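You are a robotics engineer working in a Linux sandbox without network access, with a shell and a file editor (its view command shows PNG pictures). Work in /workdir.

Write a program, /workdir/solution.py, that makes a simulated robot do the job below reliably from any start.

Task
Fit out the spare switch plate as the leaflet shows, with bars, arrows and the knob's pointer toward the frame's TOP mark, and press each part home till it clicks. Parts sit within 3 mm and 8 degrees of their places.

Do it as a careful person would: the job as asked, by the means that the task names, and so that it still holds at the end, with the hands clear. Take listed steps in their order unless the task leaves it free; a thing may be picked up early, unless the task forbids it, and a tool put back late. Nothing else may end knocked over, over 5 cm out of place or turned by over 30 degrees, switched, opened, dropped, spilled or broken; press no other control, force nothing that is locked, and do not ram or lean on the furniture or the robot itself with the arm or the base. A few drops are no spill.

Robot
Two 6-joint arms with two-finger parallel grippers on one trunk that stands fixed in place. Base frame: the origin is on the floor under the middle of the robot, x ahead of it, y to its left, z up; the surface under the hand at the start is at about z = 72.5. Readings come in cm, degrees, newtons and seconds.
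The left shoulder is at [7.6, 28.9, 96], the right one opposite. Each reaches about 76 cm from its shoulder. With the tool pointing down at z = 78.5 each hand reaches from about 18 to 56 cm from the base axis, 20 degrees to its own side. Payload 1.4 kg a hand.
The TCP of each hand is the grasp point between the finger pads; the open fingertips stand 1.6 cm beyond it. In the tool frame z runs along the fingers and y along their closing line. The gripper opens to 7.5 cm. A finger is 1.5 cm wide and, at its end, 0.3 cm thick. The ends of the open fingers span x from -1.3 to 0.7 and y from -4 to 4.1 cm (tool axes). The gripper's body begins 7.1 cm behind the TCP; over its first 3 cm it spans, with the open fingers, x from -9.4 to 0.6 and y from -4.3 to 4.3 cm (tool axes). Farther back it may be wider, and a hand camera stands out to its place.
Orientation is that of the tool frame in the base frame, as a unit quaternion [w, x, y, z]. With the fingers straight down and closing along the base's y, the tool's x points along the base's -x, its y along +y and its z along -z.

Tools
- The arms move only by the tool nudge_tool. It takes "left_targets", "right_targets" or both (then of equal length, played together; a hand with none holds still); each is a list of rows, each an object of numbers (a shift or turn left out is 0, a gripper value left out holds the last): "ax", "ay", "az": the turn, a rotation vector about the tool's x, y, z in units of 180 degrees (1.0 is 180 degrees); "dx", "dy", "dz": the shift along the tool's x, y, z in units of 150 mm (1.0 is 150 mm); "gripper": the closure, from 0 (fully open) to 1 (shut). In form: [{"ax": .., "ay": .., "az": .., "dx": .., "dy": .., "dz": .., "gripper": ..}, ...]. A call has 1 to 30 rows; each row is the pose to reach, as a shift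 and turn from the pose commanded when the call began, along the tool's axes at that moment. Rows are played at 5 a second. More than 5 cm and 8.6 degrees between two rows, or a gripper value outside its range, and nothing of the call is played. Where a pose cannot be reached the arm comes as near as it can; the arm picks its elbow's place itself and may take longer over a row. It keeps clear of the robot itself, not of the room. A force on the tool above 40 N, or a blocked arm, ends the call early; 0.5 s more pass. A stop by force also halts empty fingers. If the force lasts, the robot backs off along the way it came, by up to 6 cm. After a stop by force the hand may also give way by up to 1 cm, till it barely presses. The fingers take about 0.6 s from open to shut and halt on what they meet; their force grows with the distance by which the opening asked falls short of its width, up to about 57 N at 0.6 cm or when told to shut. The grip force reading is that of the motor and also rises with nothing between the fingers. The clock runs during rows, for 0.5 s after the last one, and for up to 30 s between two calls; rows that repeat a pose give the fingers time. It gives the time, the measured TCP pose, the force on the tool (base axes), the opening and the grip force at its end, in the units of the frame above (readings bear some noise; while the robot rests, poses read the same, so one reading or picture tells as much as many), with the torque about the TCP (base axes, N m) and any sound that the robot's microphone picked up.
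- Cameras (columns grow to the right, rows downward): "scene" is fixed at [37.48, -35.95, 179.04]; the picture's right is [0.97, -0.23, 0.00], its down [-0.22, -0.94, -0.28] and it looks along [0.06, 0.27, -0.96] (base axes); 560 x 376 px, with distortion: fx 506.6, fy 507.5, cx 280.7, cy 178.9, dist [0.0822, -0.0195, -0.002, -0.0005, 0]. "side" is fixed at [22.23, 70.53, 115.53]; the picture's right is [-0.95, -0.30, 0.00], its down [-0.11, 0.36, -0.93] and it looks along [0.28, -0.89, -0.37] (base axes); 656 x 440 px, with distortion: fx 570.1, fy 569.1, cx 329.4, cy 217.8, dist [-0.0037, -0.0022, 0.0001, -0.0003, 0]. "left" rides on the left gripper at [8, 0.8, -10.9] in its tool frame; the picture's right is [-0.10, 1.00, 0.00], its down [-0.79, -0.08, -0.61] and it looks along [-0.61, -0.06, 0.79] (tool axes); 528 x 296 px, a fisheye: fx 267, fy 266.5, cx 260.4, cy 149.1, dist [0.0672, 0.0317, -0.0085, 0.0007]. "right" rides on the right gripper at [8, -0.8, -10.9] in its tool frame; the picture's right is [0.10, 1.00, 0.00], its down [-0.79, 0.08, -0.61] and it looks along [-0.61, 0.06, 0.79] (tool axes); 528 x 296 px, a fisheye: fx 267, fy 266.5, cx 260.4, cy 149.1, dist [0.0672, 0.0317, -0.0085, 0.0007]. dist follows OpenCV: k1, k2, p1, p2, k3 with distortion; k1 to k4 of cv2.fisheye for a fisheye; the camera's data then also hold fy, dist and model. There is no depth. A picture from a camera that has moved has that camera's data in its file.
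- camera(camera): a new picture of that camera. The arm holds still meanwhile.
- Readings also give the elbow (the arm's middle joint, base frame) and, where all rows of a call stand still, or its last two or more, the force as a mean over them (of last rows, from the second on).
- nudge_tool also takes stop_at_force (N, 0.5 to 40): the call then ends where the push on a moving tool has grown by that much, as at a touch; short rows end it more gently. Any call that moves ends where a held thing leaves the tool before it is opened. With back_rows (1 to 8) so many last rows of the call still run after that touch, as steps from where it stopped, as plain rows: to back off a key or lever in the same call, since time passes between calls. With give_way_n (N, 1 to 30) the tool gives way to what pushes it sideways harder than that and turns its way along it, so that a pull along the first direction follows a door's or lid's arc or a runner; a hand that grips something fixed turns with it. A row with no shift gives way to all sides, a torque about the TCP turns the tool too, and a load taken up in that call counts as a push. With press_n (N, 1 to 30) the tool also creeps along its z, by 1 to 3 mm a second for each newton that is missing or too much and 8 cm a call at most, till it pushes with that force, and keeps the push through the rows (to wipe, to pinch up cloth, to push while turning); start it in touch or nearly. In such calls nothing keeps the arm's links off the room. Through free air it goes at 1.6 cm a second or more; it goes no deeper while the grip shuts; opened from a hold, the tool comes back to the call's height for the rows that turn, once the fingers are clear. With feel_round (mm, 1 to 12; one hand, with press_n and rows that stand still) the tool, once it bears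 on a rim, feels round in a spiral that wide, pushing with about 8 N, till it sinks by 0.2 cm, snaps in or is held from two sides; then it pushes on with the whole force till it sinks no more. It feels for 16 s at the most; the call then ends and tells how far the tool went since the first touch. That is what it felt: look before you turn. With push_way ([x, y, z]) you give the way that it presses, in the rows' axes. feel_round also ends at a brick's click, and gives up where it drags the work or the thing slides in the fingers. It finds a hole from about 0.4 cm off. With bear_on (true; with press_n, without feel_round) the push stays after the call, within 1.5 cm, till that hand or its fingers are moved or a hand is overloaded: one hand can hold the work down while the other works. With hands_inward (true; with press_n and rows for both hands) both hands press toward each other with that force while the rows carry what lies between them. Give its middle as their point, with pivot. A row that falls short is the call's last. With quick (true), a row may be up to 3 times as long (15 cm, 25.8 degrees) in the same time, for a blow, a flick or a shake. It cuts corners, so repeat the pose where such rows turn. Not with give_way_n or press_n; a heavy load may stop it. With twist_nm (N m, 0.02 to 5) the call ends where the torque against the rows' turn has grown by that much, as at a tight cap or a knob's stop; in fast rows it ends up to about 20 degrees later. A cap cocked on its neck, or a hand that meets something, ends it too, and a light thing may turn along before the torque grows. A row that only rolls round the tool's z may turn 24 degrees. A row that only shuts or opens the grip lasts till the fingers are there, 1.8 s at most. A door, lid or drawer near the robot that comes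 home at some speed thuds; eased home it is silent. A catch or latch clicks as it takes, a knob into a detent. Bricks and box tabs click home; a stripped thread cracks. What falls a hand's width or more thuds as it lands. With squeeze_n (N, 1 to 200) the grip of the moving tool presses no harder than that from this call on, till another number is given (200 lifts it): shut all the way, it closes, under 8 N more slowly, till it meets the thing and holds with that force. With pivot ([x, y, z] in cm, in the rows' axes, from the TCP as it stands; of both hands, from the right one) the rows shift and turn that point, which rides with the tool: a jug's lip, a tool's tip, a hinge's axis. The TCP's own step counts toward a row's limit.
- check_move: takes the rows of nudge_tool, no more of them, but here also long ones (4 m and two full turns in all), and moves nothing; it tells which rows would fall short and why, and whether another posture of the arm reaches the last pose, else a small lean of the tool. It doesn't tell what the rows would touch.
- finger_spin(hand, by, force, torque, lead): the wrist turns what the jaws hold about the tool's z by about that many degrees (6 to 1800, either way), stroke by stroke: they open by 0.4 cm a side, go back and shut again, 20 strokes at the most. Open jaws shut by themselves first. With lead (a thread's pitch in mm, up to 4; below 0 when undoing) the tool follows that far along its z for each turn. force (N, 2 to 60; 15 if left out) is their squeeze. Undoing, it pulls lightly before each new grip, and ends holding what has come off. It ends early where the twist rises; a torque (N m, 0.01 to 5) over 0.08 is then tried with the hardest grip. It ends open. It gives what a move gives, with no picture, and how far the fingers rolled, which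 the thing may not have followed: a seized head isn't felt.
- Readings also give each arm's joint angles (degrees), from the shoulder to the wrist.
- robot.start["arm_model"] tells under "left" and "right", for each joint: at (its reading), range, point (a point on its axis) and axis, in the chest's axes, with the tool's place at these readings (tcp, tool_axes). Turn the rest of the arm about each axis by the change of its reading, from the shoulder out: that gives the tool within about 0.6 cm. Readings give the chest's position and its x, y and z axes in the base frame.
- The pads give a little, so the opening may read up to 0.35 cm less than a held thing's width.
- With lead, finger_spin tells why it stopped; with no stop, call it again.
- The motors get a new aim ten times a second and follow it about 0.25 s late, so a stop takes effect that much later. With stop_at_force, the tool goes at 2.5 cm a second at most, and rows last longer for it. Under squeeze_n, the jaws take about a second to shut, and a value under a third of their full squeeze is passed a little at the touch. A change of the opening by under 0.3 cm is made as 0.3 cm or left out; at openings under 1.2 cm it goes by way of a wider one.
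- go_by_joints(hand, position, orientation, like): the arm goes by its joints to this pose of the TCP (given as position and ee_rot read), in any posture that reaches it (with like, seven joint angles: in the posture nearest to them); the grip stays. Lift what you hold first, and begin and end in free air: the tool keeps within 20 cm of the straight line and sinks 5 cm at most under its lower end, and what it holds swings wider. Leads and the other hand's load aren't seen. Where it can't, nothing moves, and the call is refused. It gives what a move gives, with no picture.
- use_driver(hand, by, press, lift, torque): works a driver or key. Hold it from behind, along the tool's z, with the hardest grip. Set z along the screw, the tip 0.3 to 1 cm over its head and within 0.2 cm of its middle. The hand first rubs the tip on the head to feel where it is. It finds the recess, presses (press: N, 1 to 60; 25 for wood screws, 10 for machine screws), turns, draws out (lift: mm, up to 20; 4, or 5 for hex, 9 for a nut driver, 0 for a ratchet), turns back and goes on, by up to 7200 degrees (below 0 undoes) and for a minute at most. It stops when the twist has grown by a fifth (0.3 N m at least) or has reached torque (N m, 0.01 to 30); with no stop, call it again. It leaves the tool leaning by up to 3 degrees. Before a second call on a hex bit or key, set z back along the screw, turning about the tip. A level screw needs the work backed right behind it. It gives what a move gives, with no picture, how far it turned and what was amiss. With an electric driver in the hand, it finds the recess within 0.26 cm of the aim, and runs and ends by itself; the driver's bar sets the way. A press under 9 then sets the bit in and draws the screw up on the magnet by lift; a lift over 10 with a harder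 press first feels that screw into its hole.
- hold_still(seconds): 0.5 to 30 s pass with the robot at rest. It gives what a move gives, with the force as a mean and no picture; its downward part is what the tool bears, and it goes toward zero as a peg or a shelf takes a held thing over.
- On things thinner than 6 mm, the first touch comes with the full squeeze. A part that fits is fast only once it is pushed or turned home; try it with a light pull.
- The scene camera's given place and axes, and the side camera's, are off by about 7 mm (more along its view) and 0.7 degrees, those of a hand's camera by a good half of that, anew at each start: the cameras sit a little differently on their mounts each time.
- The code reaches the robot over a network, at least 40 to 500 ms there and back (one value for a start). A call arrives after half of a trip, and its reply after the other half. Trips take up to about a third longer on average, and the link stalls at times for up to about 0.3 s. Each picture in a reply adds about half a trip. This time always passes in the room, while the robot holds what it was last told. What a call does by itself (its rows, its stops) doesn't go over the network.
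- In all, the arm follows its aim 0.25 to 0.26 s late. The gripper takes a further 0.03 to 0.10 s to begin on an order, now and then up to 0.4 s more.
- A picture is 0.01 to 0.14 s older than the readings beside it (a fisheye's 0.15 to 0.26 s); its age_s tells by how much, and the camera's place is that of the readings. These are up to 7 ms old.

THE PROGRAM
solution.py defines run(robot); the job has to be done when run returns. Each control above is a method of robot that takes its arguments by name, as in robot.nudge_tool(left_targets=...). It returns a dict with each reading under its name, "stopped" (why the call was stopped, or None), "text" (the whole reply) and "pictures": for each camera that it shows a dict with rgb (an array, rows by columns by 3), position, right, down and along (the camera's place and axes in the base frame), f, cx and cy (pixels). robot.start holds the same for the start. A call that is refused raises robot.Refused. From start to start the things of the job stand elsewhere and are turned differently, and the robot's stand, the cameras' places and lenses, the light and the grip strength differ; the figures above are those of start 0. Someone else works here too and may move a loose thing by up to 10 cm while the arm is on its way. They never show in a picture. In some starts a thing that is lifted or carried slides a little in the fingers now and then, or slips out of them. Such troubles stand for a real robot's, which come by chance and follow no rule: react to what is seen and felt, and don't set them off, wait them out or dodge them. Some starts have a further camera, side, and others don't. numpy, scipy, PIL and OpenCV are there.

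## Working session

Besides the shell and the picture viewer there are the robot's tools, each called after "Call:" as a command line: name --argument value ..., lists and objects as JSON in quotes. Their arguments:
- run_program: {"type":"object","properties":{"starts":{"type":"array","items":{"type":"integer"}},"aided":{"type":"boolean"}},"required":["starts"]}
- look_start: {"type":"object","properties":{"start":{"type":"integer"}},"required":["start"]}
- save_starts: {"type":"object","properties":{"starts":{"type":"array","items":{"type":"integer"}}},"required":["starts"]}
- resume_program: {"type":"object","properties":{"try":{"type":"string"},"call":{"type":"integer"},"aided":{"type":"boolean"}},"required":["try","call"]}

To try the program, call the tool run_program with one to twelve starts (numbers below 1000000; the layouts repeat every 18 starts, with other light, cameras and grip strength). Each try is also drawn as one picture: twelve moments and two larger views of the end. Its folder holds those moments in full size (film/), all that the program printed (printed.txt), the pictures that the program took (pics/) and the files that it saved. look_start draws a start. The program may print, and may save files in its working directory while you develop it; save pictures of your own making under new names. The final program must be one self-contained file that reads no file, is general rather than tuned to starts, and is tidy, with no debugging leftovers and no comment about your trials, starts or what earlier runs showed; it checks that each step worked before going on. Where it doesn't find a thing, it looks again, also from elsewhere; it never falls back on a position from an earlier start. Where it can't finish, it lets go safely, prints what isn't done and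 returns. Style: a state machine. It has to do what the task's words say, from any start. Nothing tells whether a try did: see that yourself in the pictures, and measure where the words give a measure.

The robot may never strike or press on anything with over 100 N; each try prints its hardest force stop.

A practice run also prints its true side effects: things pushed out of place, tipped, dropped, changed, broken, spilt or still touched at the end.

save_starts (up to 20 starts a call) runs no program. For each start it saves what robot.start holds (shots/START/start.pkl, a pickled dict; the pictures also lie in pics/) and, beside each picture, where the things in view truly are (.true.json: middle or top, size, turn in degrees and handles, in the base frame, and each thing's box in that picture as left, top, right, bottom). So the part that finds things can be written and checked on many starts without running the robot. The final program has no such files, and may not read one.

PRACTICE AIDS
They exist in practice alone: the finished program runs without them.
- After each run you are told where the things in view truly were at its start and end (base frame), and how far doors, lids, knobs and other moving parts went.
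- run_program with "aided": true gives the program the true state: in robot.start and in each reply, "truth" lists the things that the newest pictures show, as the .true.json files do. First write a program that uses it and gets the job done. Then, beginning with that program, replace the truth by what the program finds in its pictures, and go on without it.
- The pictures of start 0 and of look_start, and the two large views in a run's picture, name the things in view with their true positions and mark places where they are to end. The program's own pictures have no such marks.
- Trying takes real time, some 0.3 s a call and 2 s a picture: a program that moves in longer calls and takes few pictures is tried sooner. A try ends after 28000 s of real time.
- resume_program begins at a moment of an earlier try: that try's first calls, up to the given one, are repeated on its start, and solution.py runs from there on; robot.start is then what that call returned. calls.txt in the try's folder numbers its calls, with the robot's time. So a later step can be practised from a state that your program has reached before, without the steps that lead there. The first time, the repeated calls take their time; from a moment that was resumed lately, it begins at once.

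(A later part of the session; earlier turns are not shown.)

Call:
run_program --starts '[542,547,544,546,550,551,553,554,557,543,552,560]'

```text
start 542: the program ran to its end; ended at 1983 s after 1124 calls; force stops 0; side effects: none; picture: runs/048_start542/film.png
truly, at the start (base frame, cm): socket module middle [50.1, -19.2, 74.1], turned 60.0 degrees; fan regulator middle [41.4, 19.8, 74.5], turned 29.0 degrees; blank module middle [73.0, 8.1, 73.5], turned -178.0 degrees; blue switch module middle [43.3, 4.2, 73.5], turned -85.0 degrees; blue barred rocker middle [70.2, -13.6, 74.6], turned -65.0 degrees; yellow switch module middle [74.5, 20.0, 73.5], turned 49.0 degrees; yellow barred rocker middle [65.9, -4.1, 74.6], turned -65.0 degrees; red switch module middle [58.9, 3.6, 73.5], turned -57.0 degrees; red barred rocker middle [68.1, -8.9, 74.6], turned -65.0 degrees; regulator knob middle [33.9, 20.8, 73.2], turned -62.0 degrees; socket guard middle [46.0, 10.9, 73.6], turned -60.0 degrees; plate cover middle [64.3, 24.4, 75.7], turned -86.0 degrees; rocker board middle [68.1, -8.9, 73.5], turned -65.0 degrees
truly, at the end (base frame, cm): socket module middle [53.0, 29.5, 75.7], turned -90.0 degrees; fan regulator middle [53.0, 22.8, 76.2], turned -90.0 degrees; blank module middle [53.0, 14.9, 75.7], turned 90.0 degrees; blue switch module middle [53.0, 26.2, 75.9], turned -89.0 degrees; blue barred rocker middle [53.0, 26.2, 77.7], turned -90.0 degrees; yellow switch module middle [53.0, 19.4, 75.9], turned -90.0 degrees; yellow barred rocker middle [53.0, 19.4, 77.7], turned -89.0 degrees; red switch module middle [53.0, 17.2, 75.9], turned -90.0 degrees; red barred rocker middle [53.0, 17.2, 77.7], turned -90.0 degrees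; regulator knob middle [53.0, 22.8, 78.1], turned -91.0 degrees; socket guard middle [53.0, 29.5, 77.7], turned -88.0 degrees; plate cover middle [53.0, 22.8, 76.9], turned -90.0 degrees
The switch plate is fitted out.

start 547: the program ran to its end; ended at 1856 s after 1063 calls; force stops 0; side effects: none; picture: runs/048_start547/film.png
truly, at the start (base frame, cm): socket module middle [38.7, 15.4, 74.1], turned -156.0 degrees; fan regulator middle [31.1, 19.3, 74.5], turned 146.0 degrees; blank module middle [63.2, -19.4, 73.5], turned 82.0 degrees; blue switch module middle [44.8, -10.7, 73.5], turned -50.0 degrees; blue barred rocker middle [55.6, -29.7, 74.6], turned -88.0 degrees; yellow switch module middle [39.0, -1.1, 73.5], turned 16.0 degrees; yellow barred rocker middle [55.3, -19.3, 74.6], turned -88.0 degrees; red switch module middle [36.8, -12.3, 73.5], turned -12.0 degrees; red barred rocker middle [55.4, -24.5, 74.6], turned -88.0 degrees; regulator knob middle [70.7, 3.7, 73.2], turned -46.0 degrees; socket guard middle [38.4, 7.0, 73.6], turned -127.0 degrees; plate cover middle [59.1, 19.5, 75.7], turned -84.0 degrees; cover rest middle [59.1, 19.5, 73.9], turned -84.0 degrees; cream towel middle [61.4, -53.7, 74.3], its own corners [[50.8, -58.3, 73.0], [59.9, -61.4, 73.0], [73.3, -65.0, 72.9], [52.8, -54.1, 78.2]], 32% lying open; rocker board middle [55.4, -24.5, 73.5], turned -88.0 degrees
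truly, at the end (base frame, cm): socket module middle [48.0, 19.5, 75.7], turned -90.0 degrees; fan regulator middle [48.0, 12.8, 76.2], turned -90.0 degrees; blank module middle [48.0, 4.9, 75.7], turned -90.0 degrees; blue switch module middle [48.0, 16.2, 75.9], turned 91.0 degrees; blue barred rocker middle [48.0, 16.2, 77.7], turned -89.0 degrees; yellow switch module middle [48.0, 9.4, 75.9], turned 91.0 degrees; yellow barred rocker middle [48.0, 9.4, 77.7], turned -89.0 degrees; red switch module middle [48.0, 7.2, 75.9], turned 90.0 degrees; red barred rocker middle [48.0, 7.2, 77.7], turned -89.0 degrees; regulator knob middle [48.0, 12.8, 78.1], turned -91.0 degrees; socket guard middle [48.0, 19.5, 77.7], turned -89.0 degrees; plate cover middle [48.0, 12.8, 76.9], turned -90.0 degrees
knob: the fingers do not get round it
The switch plate is fitted out.

start 544: the program ran to its end; ended at 1901 s after 1141 calls; force stops 0; side effects: none; picture: runs/048_start544/film.png
truly, at the start (base frame, cm): socket module middle [45.4, -14.7, 74.1], turned -114.0 degrees; fan regulator middle [49.7, 22.7, 74.5], turned -161.0 degrees; blank module middle [37.5, -31.6, 73.5], turned -94.0 degrees; blue switch module middle [67.2, -12.5, 73.5], turned -43.0 degrees; blue barred rocker middle [67.4, -36.6, 74.6], turned -97.0 degrees; yellow switch module middle [48.0, -30.7, 73.5], turned 150.0 degrees; yellow barred rocker middle [68.6, -26.3, 74.6], turned -97.0 degrees; red switch module middle [33.3, -12.1, 73.5], turned -28.0 degrees; red barred rocker middle [68.0, -31.4, 74.6], turned -97.0 degrees; regulator knob middle [55.8, 18.4, 73.2], turned -14.0 degrees; socket guard middle [33.3, -40.6, 73.6], turned -178.0 degrees;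 plate cover middle [62.1, 7.4, 75.7], turned -96.0 degrees; cover rest middle [62.1, 7.4, 73.9], turned -96.0 degrees
truly, at the end (base frame, cm): socket module middle [48.0, 9.5, 75.7], turned -90.0 degrees; fan regulator middle [48.0, 2.8, 76.2], turned -90.0 degrees; blank module middle [48.0, -5.1, 75.7], turned -90.0 degrees; blue switch module middle [48.0, 6.2, 75.9], turned 91.0 degrees; blue barred rocker middle [48.0, 6.2, 77.7], turned -90.0 degrees; yellow switch module middle [48.0, -0.6, 75.9], turned -90.0 degrees; yellow barred rocker middle [48.0, -0.6, 77.7], turned -90.0 degrees; red switch module middle [48.0, -2.8, 75.9], turned -91.0 degrees; red barred rocker middle [48.0, -2.8, 77.7], turned -91.0 degrees; regulator knob middle [48.0, 2.8, 78.1], turned -90.0 degrees; socket guard middle [48.0, 9.5, 77.7], turned -89.0 degrees; plate cover middle [48.0, 2.8, 76.9], turned -90.0 degrees
The switch plate is fitted out.

start 546: the program ran to its end; ended at 1618 s after 937 calls; force stops 0; side effects: none; picture: runs/048_start546/film.png
truly, at the start (base frame, cm): socket module middle [38.4, -22.3, 74.1], turned -98.0 degrees; fan regulator middle [37.8, 14.0, 74.5], turned -71.0 degrees; blank module middle [33.9, -5.5, 73.5], turned -60.0 degrees; blue switch module middle [60.2, -13.3, 73.5], turned -9.0 degrees; blue barred rocker middle [60.1, -30.5, 74.6], turned -83.0 degrees; yellow switch module middle [42.3, -35.7, 73.5], turned 172.0 degrees; yellow barred rocker middle [58.8, -20.2, 74.6], turned -83.0 degrees; red switch module middle [49.1, -18.6, 73.5], turned -46.0 degrees; red barred rocker middle [59.4, -25.3, 74.6], turned -83.0 degrees; regulator knob middle [55.8, 29.5, 73.2], turned 101.0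 degrees; socket guard middle [48.1, -10.1, 73.6], turned -51.0 degrees; plate cover middle [63.9, 11.3, 75.7], turned -105.0 degrees; cream towel middle [61.4, -58.7, 74.3], its own corners [[50.8, -63.3, 73.0], [60.0, -66.4, 73.0], [73.3, -70.0, 72.9], [52.8, -59.1, 78.2]], 32% lying open
truly, at the end (base frame, cm): socket module middle [48.0, 14.5, 75.7], turned -90.0 degrees; fan regulator middle [48.0, 7.8, 76.2], turned -90.0 degrees; blank module middle [48.0, -0.1, 75.7], turned 90.0 degrees; blue switch module middle [48.0, 11.2, 75.9], turned -90.0 degrees; blue barred rocker middle [48.0, 11.2, 77.7], turned -91.0 degrees; yellow switch module middle [48.0, 4.4, 75.9], turned -89.0 degrees; yellow barred rocker middle [48.0, 4.4, 77.7], turned -89.0 degrees; red switch module middle [48.0, 2.2, 75.9], turned 90.0 degrees; red barred rocker middle [48.0, 2.2, 77.7], turned -90.0 degrees; regulator knob middle [48.0, 7.8, 78.1], turned -90.0 degrees; socket guard middle [48.0, 14.6, 77.7], turned -88.0 degrees; plate cover middle [48.0, 7.8, 76.9], turned -90.0 degrees
The switch plate is fitted out.

start 550: the program ran to its end; ended at 1729 s after 1035 calls; force stops 0; side effects: none; picture: runs/048_start550/film.png
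truly, at the start (base frame, cm): socket module middle [27.8, -25.1, 74.1], turned 147.0 degrees; fan regulator middle [30.8, 16.2, 74.5], turned 23.0 degrees; blank module middle [48.6, -20.8, 73.5], turned -74.0 degrees; blue switch module middle [44.4, -32.2, 73.5], turned -35.0 degrees; blue barred rocker middle [54.3, -39.0, 74.6], turned -118.0 degrees; yellow switch module middle [62.3, -8.7, 73.5], turned -41.0 degrees; yellow barred rocker middle [59.2, -29.8, 74.6], turned -118.0 degrees; red switch module middle [51.4, -13.2, 73.5], turned 159.0 degrees; red barred rocker middle [56.8, -34.4, 74.6], turned -118.0 degrees; regulator knob middle [34.2, 6.5, 73.2], turned 91.0 degrees; socket guard middle [38.0, -20.6, 73.6], turned 133.0 degrees; plate cover middle [59.1, 8.4, 75.7], turned -96.0 degrees; rocker board middle [56.8, -34.4, 73.5], turned -118.0 degrees; cover rest middle [59.1, 8.4, 73.9], turned -96.0 degrees
truly, at the end (base frame, cm): socket module middle [48.0, 9.5, 75.7], turned -90.0 degrees; fan regulator middle [48.0, 2.8, 76.2], turned -90.0 degrees; blank module middle [48.0, -5.1, 75.7], turned 90.0 degrees; blue switch module middle [48.0, 6.2, 75.9], turned -89.0 degrees; blue barred rocker middle [48.0, 6.2, 77.7], turned -88.0 degrees; yellow switch module middle [48.0, -0.6, 75.9], turned 90.0 degrees; yellow barred rocker middle [48.0, -0.6, 77.7], turned -90.0 degrees; red switch module middle [48.0, -2.8, 75.9], turned 90.0 degrees; red barred rocker middle [48.0, -2.8, 77.7], turned -91.0 degrees; regulator knob middle [48.0, 2.8, 78.1], turned -91.0 degrees; socket guard middle [48.0, 9.6, 77.7], turned -89.0 degrees; plate cover middle [48.0, 2.8, 76.9], turned -90.0 degrees
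The switch plate is fitted out.

start 551: the program ran to its end; ended at 1848 s after 990 calls; force stops 0; side effects: none; picture: runs/048_start551/film.png
truly, at the start (base frame, cm): socket module middle [46.8, -18.1, 74.1], turned -155.0 degrees; fan regulator middle [51.6, 26.1, 74.5], turned 147.0 degrees; blank module middle [41.9, -30.1, 73.5], turned 66.0 degrees; blue switch module middle [67.2, -11.3, 73.5], turned -21.0 degrees; blue barred rocker middle [66.3, -32.9, 74.6], turned -100.0 degrees; yellow switch module middle [54.9, -24.2, 73.5], turned 44.0 degrees; yellow barred rocker middle [68.1, -22.7, 74.6], turned -100.0 degrees; red switch module middle [31.1, -23.4, 73.5], turned -74.0 degrees; red barred rocker middle [67.2, -27.8, 74.6], turned -100.0 degrees; regulator knob middle [33.1, 19.4, 73.2], turned -11.0 degrees; socket guard middle [36.8, -4.3, 73.6], turned 14.0 degrees; plate cover middle [61.6, 6.8, 75.7], turned -100.0 degrees; cream towel middle [61.4, -58.7, 74.3], its own corners [[50.8, -63.3, 73.0], [59.9, -66.4, 73.0], [73.3, -70.0, 72.9], [52.8, -59.1, 78.2]], 32% lying open; cover rest middle [61.6, 6.8, 73.9], turned -100.0 degrees
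truly, at the end (base frame, cm): socket module middle [48.0, 14.5, 75.7], turned -90.0 degrees; fan regulator middle [48.0, 7.8, 76.2], turned -90.0 degrees; blank module middle [48.0, -0.1, 75.7], turned -90.0 degrees; blue switch module middle [48.0, 11.2, 75.9], turned -89.0 degrees; blue barred rocker middle [48.0, 11.1, 77.7], turned -90.0 degrees; yellow switch module middle [48.0, 4.4, 75.9], turned -90.0 degrees; yellow barred rocker middle [48.0, 4.4, 77.7], turned -90.0 degrees; red switch module middle [48.0, 2.2, 75.9], turned 89.0 degrees; red barred rocker middle [48.0, 2.1, 77.7], turned -90.0 degrees; regulator knob middle [48.0, 7.8, 78.1], turned -90.0 degrees; socket guard middle [48.0, 14.5, 77.7], turned -90.0 degrees; plate cover middle [48.0, 7.8, 76.9], turned -90.0 degrees
The switch plate is fitted out.

start 553: the program ran to its end; ended at 1637 s after 959 calls; force stops 0; side effects: none; picture: runs/048_start553/film.png
truly, at the start (base frame, cm): socket module middle [32.2, -9.2, 74.1], turned -7.0 degrees; fan regulator middle [54.8, 46.2, 74.5], turned 12.0 degrees; blank module middle [30.5, 4.2, 73.5], turned 74.0 degrees; blue switch module middle [55.0, 11.7, 73.5], turned -51.0 degrees; blue barred rocker middle [67.6, -13.6, 74.6], turned -78.0 degrees; yellow switch module middle [37.7, 19.6, 73.5], turned 30.0 degrees; yellow barred rocker middle [65.4, -3.4, 74.6], turned -78.0 degrees; red switch module middle [69.3, 6.2, 73.5], turned -164.0 degrees; red barred rocker middle [66.5, -8.5, 74.6], turned -78.0 degrees; regulator knob middle [29.9, 28.8, 73.2], turned 128.0 degrees; socket guard middle [44.2, 10.3, 73.6], turned 38.0 degrees; plate cover middle [60.0, 28.5, 75.7], turned -90.0 degrees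; cream towel middle [61.4, -38.7, 74.3], its own corners [[50.8, -43.3, 73.0], [59.9, -46.4, 73.0], [73.3, -50.0, 72.9], [52.8, -39.1, 78.2]], 32% lying open; cover rest middle [60.0, 28.5, 73.9], turned -90.0 degrees
truly, at the end (base frame, cm): socket module middle [48.0, 34.5, 75.7], turned -90.0 degrees; fan regulator middle [48.0, 27.8, 76.2], turned -91.0 degrees; blank module middle [48.0, 19.9, 75.7], turned 90.0 degrees; blue switch module middle [48.0, 31.2, 75.9], turned -89.0 degrees; blue barred rocker middle [48.0, 31.2, 77.7], turned -90.0 degrees; yellow switch module middle [48.0, 24.4, 75.9], turned -89.0 degrees; yellow barred rocker middle [48.0, 24.4, 77.7], turned -90.0 degrees; red switch module middle [48.0, 22.2, 75.9], turned 89.0 degrees; red barred rocker middle [48.0, 22.2, 77.7], turned -91.0 degrees; regulator knob middle [48.0, 27.8, 78.1], turned -90.0 degrees; socket guard middle [48.0, 34.5, 77.7], turned -89.0 degrees; plate cover middle [48.0, 27.8, 76.9], turned -90.0 degrees
The switch plate is fitted out.

start 554: the program ran to its end; ended at 1896 s after 998 calls; force stops 0; side effects: none; picture: runs/048_start554/film.png
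truly, at the start (base frame, cm): socket module middle [52.5, -20.8, 74.1], turned 5.0 degrees; fan regulator middle [40.5, 21.1, 74.5], turned -167.0 degrees; blank module middle [34.7, -35.6, 73.5], turned -152.0 degrees; blue switch module middle [50.9, -29.2, 73.5], turned 119.0 degrees; blue barred rocker middle [64.0, -31.6, 74.6], turned -77.0 degrees; yellow switch module middle [60.9, -11.3, 73.5], turned 99.0 degrees; yellow barred rocker middle [61.7, -21.4, 74.6], turned -77.0 degrees; red switch module middle [34.6, -4.7, 73.5], turned 121.0 degrees; red barred rocker middle [62.8, -26.5, 74.6], turned -77.0 degrees; regulator knob middle [37.3, 29.8, 73.2], turned -40.0 degrees; socket guard middle [50.3, -8.1, 73.6], turned 65.0 degrees; plate cover middle [60.5, 9.8, 75.7], turned -107.0 degrees; rocker board middle [62.8, -26.5, 73.5], turned -77.0 degrees; cover rest middle [60.5, 9.8, 73.9], turned -107.0 degrees
truly, at the end (base frame, cm): socket module middle [48.0, 14.5, 75.7], turned -90.0 degrees; fan regulator middle [48.0, 7.8, 76.2], turned -90.0 degrees; blank module middle [48.0, -0.1, 75.7], turned -90.0 degrees; blue switch module middle [48.0, 11.2, 75.9], turned 90.0 degrees; blue barred rocker middle [48.0, 11.2, 77.7], turned -90.0 degrees; yellow switch module middle [48.0, 4.4, 75.9], turned 91.0 degrees; yellow barred rocker middle [48.0, 4.4, 77.7], turned -90.0 degrees; red switch module middle [48.0, 2.2, 75.9], turned -91.0 degrees; red barred rocker middle [48.0, 2.2, 77.7], turned -92.0 degrees; regulator knob middle [48.0, 7.8, 78.1], turned -91.0 degrees; socket guard middle [48.0, 14.5, 77.7], turned -89.0 degrees; plate cover middle [48.0, 7.8, 76.9], turned -90.0 degrees
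The switch plate is fitted out.

start 557: the program ran to its end; ended at 1495 s after 934 calls; force stops 0; side effects: none; picture: runs/048_start557/film.png
truly, at the start (base frame, cm): socket module middle [51.2, -15.3, 74.1], turned 165.0 degrees; fan regulator middle [34.5, 13.5, 74.5], turned 164.0 degrees; blank module middle [29.1, -19.0, 73.5], turned 8.0 degrees; blue switch module middle [43.5, -15.7, 73.5], turned -79.0 degrees; blue barred rocker middle [52.5, -36.6, 74.6], turned -58.0 degrees; yellow switch module middle [38.6, 2.7, 73.5], turned -48.0 degrees; yellow barred rocker middle [47.1, -27.7, 74.6], turned -58.0 degrees; red switch module middle [58.7, -9.6, 73.5], turned 33.0 degrees; red barred rocker middle [49.8, -32.2, 74.6], turned -58.0 degrees; regulator knob middle [38.7, 33.3, 73.2], turned -122.0 degrees; socket guard middle [26.9, -1.8, 73.6], turned -25.0 degrees; plate cover middle [60.9, 15.7, 75.7], turned -79.0 degrees; rocker board middle [49.8, -32.2, 73.5], turned -58.0 degrees
truly, at the end (base frame, cm): socket module middle [48.0, 14.5, 75.7], turned -90.0 degrees; fan regulator middle [48.0, 7.8, 76.2], turned -90.0 degrees; blank module middle [48.0, -0.1, 75.7], turned 90.0 degrees; blue switch module middle [48.0, 11.2, 75.9], turned -89.0 degrees; blue barred rocker middle [48.0, 11.2, 77.7], turned -90.0 degrees; yellow switch module middle [48.0, 4.4, 75.9], turned 91.0 degrees; yellow barred rocker middle [48.0, 4.4, 77.7], turned -88.0 degrees; red switch module middle [48.0, 2.2, 75.9], turned 89.0 degrees; red barred rocker middle [48.0, 2.2, 77.7], turned -89.0 degrees; regulator knob middle [48.0, 7.8, 78.1], turned -90.0 degrees; socket guard middle [48.0, 14.6, 77.7], turned -90.0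 degrees; plate cover middle [48.0, 7.8, 76.9], turned -90.0 degrees; rocker board middle [49.7, -32.1, 73.5], turned -58.0 degrees
The switch plate is fitted out.

start 543: the program ran to its end; ended at 2106 s after 1068 calls; force stops 0; side effects: none; picture: runs/048_start543/film.png
truly, at the start (base frame, cm): socket module middle [53.8, -17.2, 74.1], turned -89.0 degrees; fan regulator middle [43.0, -2.2, 74.5], turned -136.0 degrees; blank module middle [57.8, -25.5, 73.5], turned 16.0 degrees; blue switch module middle [34.0, -18.8, 73.5], turned -40.0 degrees; blue barred rocker middle [64.9, -34.6, 74.6], turned -96.0 degrees; yellow switch module middle [50.0, -27.7, 73.5], turned -50.0 degrees; yellow barred rocker middle [66.0, -24.3, 74.6], turned -96.0 degrees; red switch module middle [36.4, -41.2, 73.5], turned 45.0 degrees; red barred rocker middle [65.4, -29.4, 74.6], turned -96.0 degrees; regulator knob middle [48.1, 26.9, 73.2], turned -166.0 degrees; socket guard middle [60.5, -10.7, 73.6], turned -150.0 degrees; plate cover middle [64.1, 6.7, 75.7], turned -85.0 degrees; cover rest middle [64.1, 6.7, 73.9], turned -85.0 degrees; rocker board middle [65.4, -29.4, 73.5], turned -96.0 degrees
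truly, at the end (base frame, cm): socket module middle [53.0, 9.5, 75.7], turned -90.0 degrees; fan regulator middle [53.0, 2.8, 76.2], turned -91.0 degrees; blank module middle [53.0, -5.1, 75.7], turned 90.0 degrees; blue switch module middle [53.0, 6.2, 75.9], turned -89.0 degrees; blue barred rocker middle [53.0, 6.2, 77.7], turned -90.0 degrees; yellow switch module middle [53.0, -0.6, 75.9], turned -89.0 degrees; yellow barred rocker middle [53.0, -0.6, 77.7], turned -89.0 degrees; red switch module middle [53.0, -2.8, 75.9], turned -91.0 degrees; red barred rocker middle [53.0, -2.8, 77.7], turned -92.0 degrees; regulator knob middle [53.0, 2.8, 78.1], turned -88.0 degrees; socket guard middle [53.0, 9.5, 77.7], turned -90.0 degrees; plate cover middle [53.0, 2.8, 76.9], turned -90.0 degrees
The switch plate is fitted out.

start 552: the program ran to its end; ended at 1784 s after 943 calls; force stops 0; side effects: none; picture: runs/048_start552/film.png
truly, at the start (base frame, cm): socket module middle [61.3, -37.0, 74.1], turned 53.0 degrees; fan regulator middle [34.5, 5.2, 74.5], turned 138.0 degrees; blank module middle [64.0, -12.7, 73.5], turned 119.0 degrees; blue switch module middle [30.5, -13.1, 73.5], turned -89.0 degrees; blue barred rocker middle [52.1, -35.8, 74.6], turned -84.0 degrees; yellow switch module middle [69.5, -31.5, 73.5], turned 42.0 degrees; yellow barred rocker middle [51.0, -25.5, 74.6], turned -84.0 degrees; red switch module middle [42.3, -14.8, 73.5], turned 53.0 degrees; red barred rocker middle [51.5, -30.6, 74.6], turned -84.0 degrees; regulator knob middle [45.6, 35.8, 73.2], turned 12.0 degrees; socket guard middle [60.9, -5.4, 73.6], turned 36.0 degrees; plate cover middle [63.0, 11.6, 75.7], turned -95.0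 degrees; rocker board middle [51.5, -30.6, 73.5], turned -84.0 degrees
truly, at the end (base frame, cm): socket module middle [48.0, 14.5, 75.7], turned -90.0 degrees; fan regulator middle [48.0, 7.8, 76.2], turned -91.0 degrees; blank module middle [48.0, -0.1, 75.7], turned -90.0 degrees; blue switch module middle [48.0, 11.2, 75.9], turned 91.0 degrees; blue barred rocker middle [48.0, 11.2, 77.7], turned -90.0 degrees; yellow switch module middle [48.0, 4.4, 75.9], turned -90.0 degrees; yellow barred rocker middle [48.0, 4.4, 77.7], turned -90.0 degrees; red switch module middle [48.0, 2.2, 75.9], turned -91.0 degrees; red barred rocker middle [48.0, 2.2, 77.7], turned -90.0 degrees; regulator knob middle [48.0, 7.8, 78.1], turned -90.0 degrees; socket guard middle [48.0, 14.5, 77.7], turned -89.0 degrees; plate cover middle [48.0, 7.8, 76.9], turned -90.0 degrees
The switch plate is fitted out.

start 560: the program ran to its end; ended at 2006 s after 1179 calls; force stops 0; side effects: none; picture: runs/048_start560/film.png
truly, at the start (base frame, cm): socket module middle [50.1, -19.2, 74.1], turned 60.0 degrees; fan regulator middle [41.4, 19.8, 74.5], turned 29.0 degrees; blank module middle [73.0, 8.1, 73.5], turned -178.0 degrees; blue switch module middle [43.3, 4.2, 73.5], turned -85.0 degrees; blue barred rocker middle [70.2, -13.6, 74.6], turned -65.0 degrees; yellow switch module middle [74.5, 20.0, 73.5], turned 49.0 degrees; yellow barred rocker middle [65.9, -4.1, 74.6], turned -65.0 degrees; red switch module middle [58.9, 3.6, 73.5], turned -57.0 degrees; red barred rocker middle [68.1, -8.9, 74.6], turned -65.0 degrees; regulator knob middle [33.9, 20.8, 73.2], turned -62.0 degrees; socket guard middle [46.0, 10.9, 73.6], turned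 -60.0 degrees; plate cover middle [64.3, 24.4, 75.7], turned -86.0 degrees; cover rest middle [64.3, 24.4, 73.9], turned -86.0 degrees; rocker board middle [68.1, -8.9, 73.5], turned -65.0 degrees
truly, at the end (base frame, cm): socket module middle [53.0, 29.5, 75.7], turned -90.0 degrees; fan regulator middle [53.0, 22.8, 76.2], turned -89.0 degrees; blank module middle [53.0, 14.9, 75.7], turned 90.0 degrees; blue switch module middle [53.0, 26.2, 75.9], turned -89.0 degrees; blue barred rocker middle [53.0, 26.2, 77.7], turned -90.0 degrees; yellow switch module middle [53.0, 19.4, 75.9], turned -89.0 degrees; yellow barred rocker middle [53.0, 19.4, 77.7], turned -90.0 degrees; red switch module middle [53.0, 17.2, 75.9], turned -90.0 degrees; red barred rocker middle [53.0, 17.2, 77.7], turned -89.0 degrees; regulator knob middle [53.0, 22.8, 78.1], turned -90.0 degrees; socket guard middle [53.0, 29.5, 77.7], turned -88.0 degrees; plate cover middle [53.0, 22.8, 76.9], turned -90.0 degrees
The switch plate is fitted out.
```

```bash
cd /workdir; cmp solution.py /tmp/solution_048.py && cmp solution.py runs/048_start542/solution.py && echo identical; grep -n -i -E "open\(|pickle|truth|LOG|imwrite|imread|/workdir|/tmp|debug|trial|start ?[0-9]|run ?0" solution.py; grep -n "^import\|^from" solution.py; grep -n "print(" solution.py; grep -n "#" solution.py | cut -c1-170; ls runs/048_start542/film | tail -5; ls runs/048_start542/pics | tail -4
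```

```text
identical
23:# Colours as logarithms, relative to the table's: the range of brightness and how softly it ends,
411:        warmth = np.log((colours[:, 0] + 8) / (colours[:, 2] + 8))
416:        self.tones = np.log((cv2.GaussianBlur(self.image, (0, 0), 0.6) + 8) / (table + 8)).astype(np.float32)
8:import collections
9:import contextlib
10:import copy
11:import functools
12:import itertools
14:import cv2
15:import numpy as np
16:from scipy.optimize import linear_sum_assignment
17:from scipy.spatial import ConvexHull
18:from scipy.spatial.transform import Rotation
1752:                print(f'{self.name or "setting up"}: {trouble}')
2065:            print('In place, but not heard to click: ' + ', '.join(self.silent))
2067:            print('Not fitted: ' + ', '.join(left))
2069:            print('The switch plate is fitted out.')
23:# Colours as logarithms, relative to the table's: the range of brightness and how softly it ends,
24:# the range of warmth, and greenness as a line in warmth.
39:# ---------------------------------------------------------------- poses
121:# ---------------------------------------------------------------- shapes
227:# ---------------------------------------------------------------- the things of the job
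282:# How a part goes in. Heights above its place: where it meets the rim, where it is caught, and how low the fingers should take it.
283:# Its slant (degrees) and offset along x and y at the rim: it dips in with one corner, and then slides till that corner bears.
284:# A part that goes over its seat has negative slants. Last, the height of the face that the fingertips press, how far they
285:# are apart, and by how many degrees the line between them may leave the part's y.
299:# The cover's way in: x, y, z, its slants about y and x, and the force along x, y and z with which it is to bear there.
303:# The leaflet's order, and each part's place on the frame.
357:# ---------------------------------------------------------------- pictures and edges
594:# ---------------------------------------------------------------- the robot's build
598:STIFFNESS = np.array([8000, 8000, 8000, 1000, 1000, 1000])  # N cm per radian
696:# ---------------------------------------------------------------- finding things in a picture
937:# ---------------------------------------------------------------- the arms
1112:# ---------------------------------------------------------------- grips and plans
1300:            costs[:, SIDES.index(1)] += 3  # from the other side, its one thick pin dips in first
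1425:# ---------------------------------------------------------------- what stands where
1461:    # moving through free air
1533:    # looking
1731:# ---------------------------------------------------------------- the job
1815:    # the states
07_1151s.png
08_1436s.png
09_1614s.png
10_1865s.png
11_1983s.png
991_right.json
991_right.png
994_right.json
994_right.png
```

View /workdir/runs/048_start560/film.png

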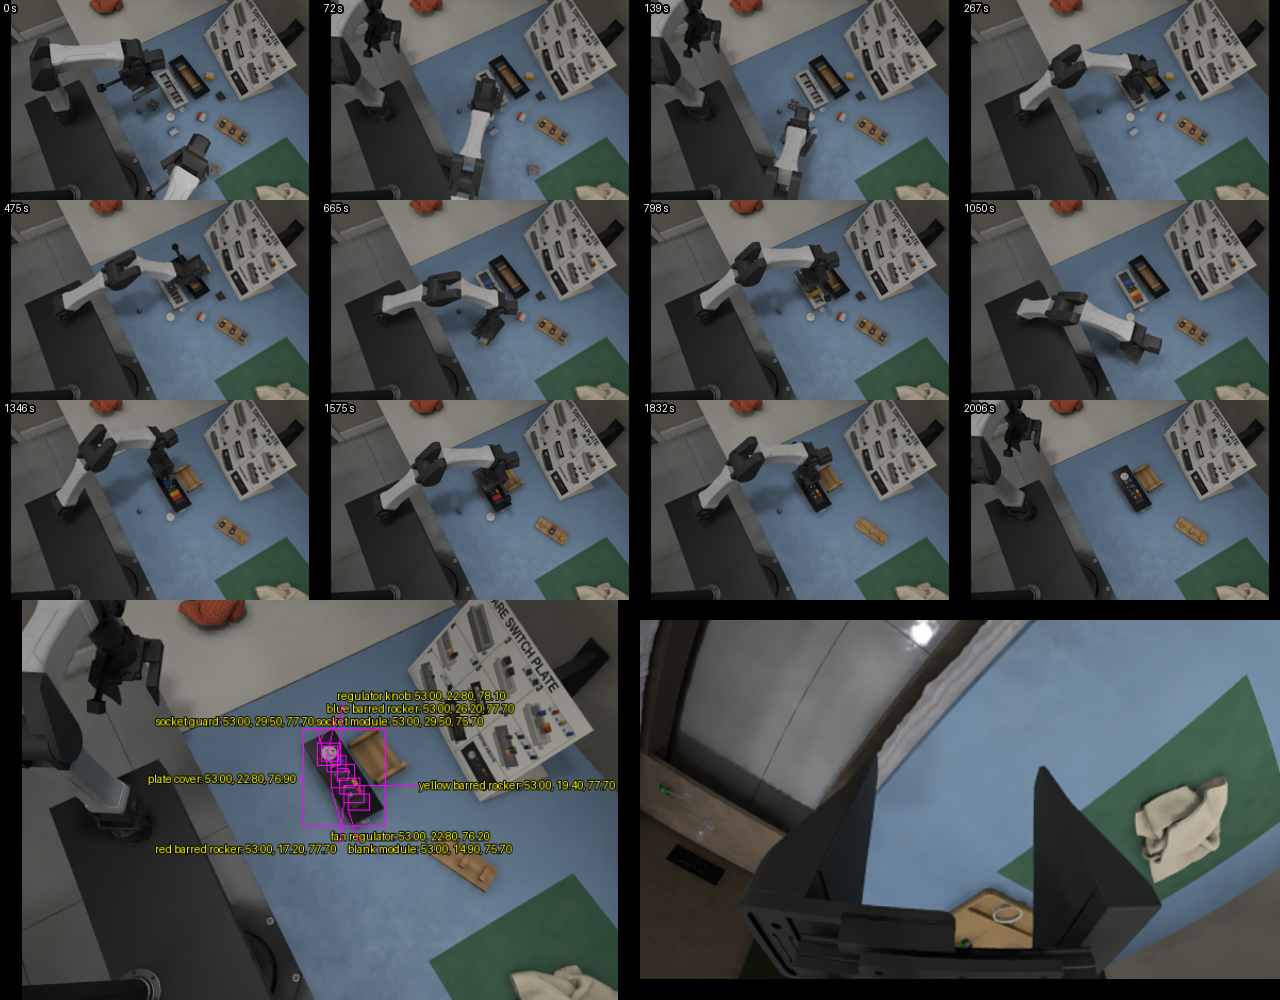

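```bash
cd /workdir && python3 - <<'E'
import glob,cv2,numpy as np,os
t=[]
for d in sorted(glob.glob('runs/048_*')):
    fs=sorted([f for f in glob.glob(d+'/pics/*.png') if 'scene' not in f and 'side' not in f],key=lambda f:int(os.path.basename(f).split('_')[0]))
    im=cv2.imread(fs[-1]); im=(np.clip(im/255*1.5,0,1)**.7*255).astype(np.uint8)[:230,70:460]
    t.append(cv2.putText(cv2.resize(im,None,fx=1.3,fy=1.3,interpolation=cv2.INTER_CUBIC),d[-3:],(5,18),0,.6,(0,255,255),2))
cv2.imwrite('v/k.jpg',np.vstack([np.hstack(t[k:k+3]) for k in range(0,12,3)]))
E
```

```text
(no output)
```

View /workdir/v/k.jpg

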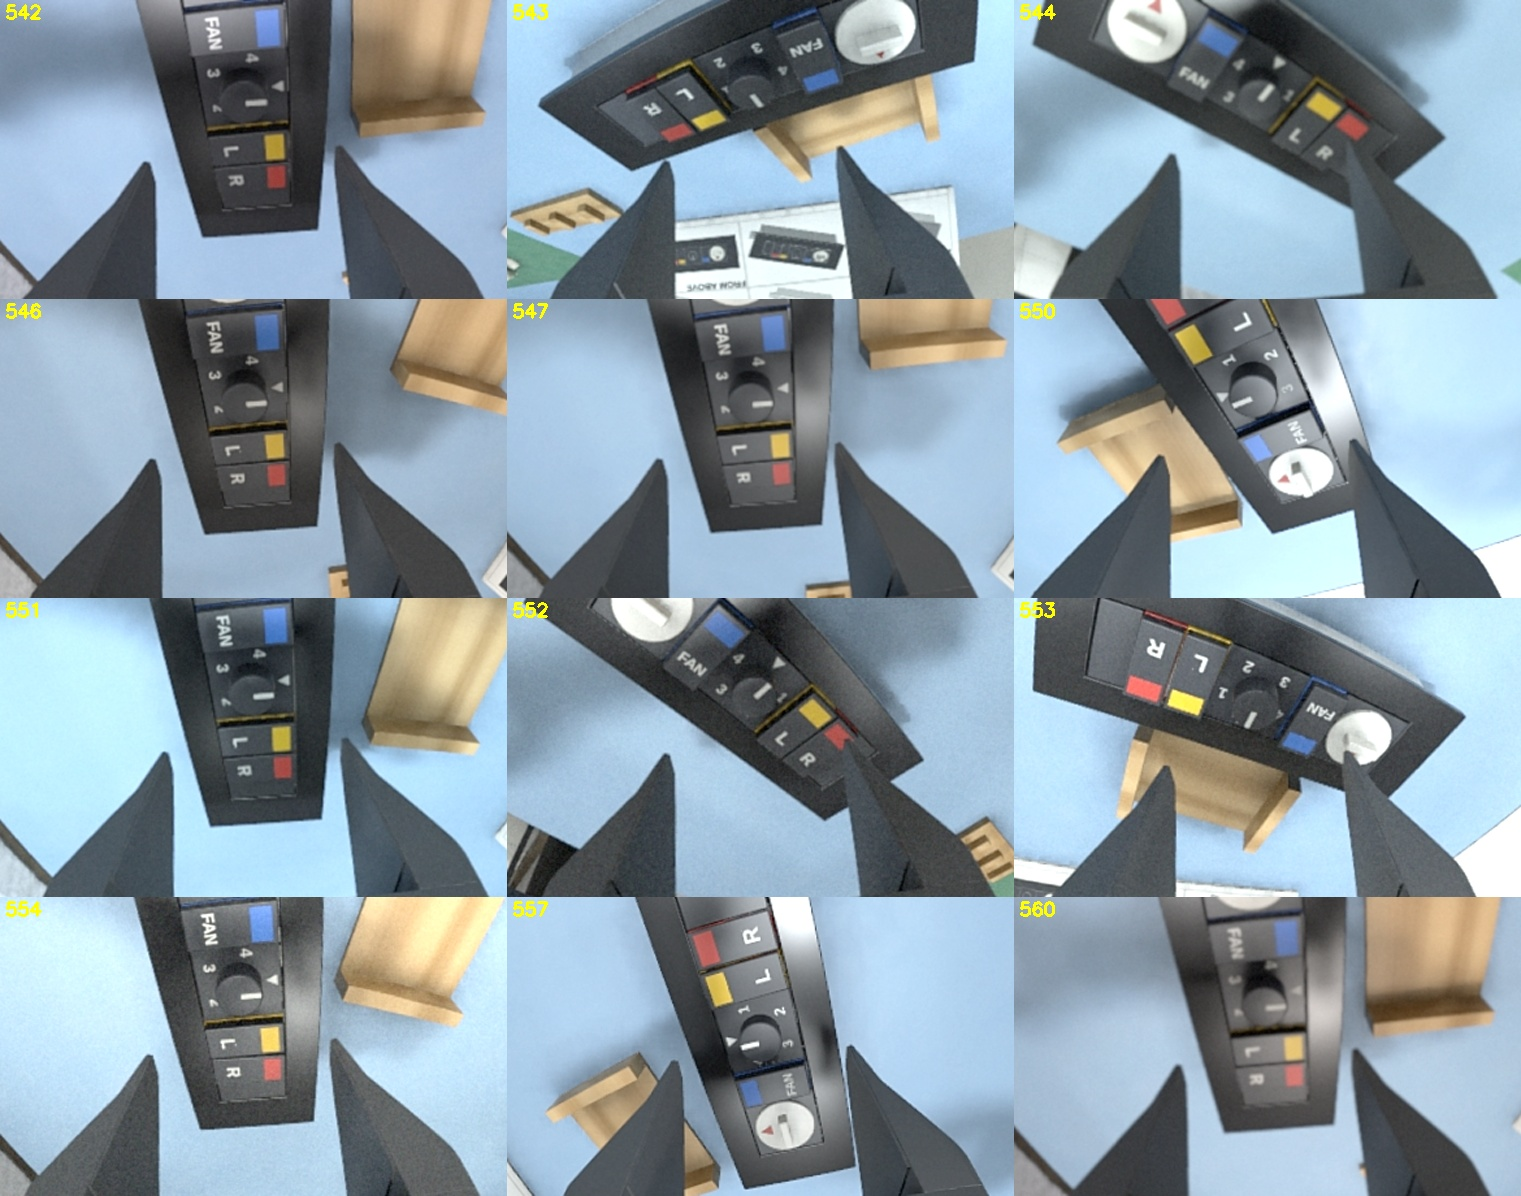

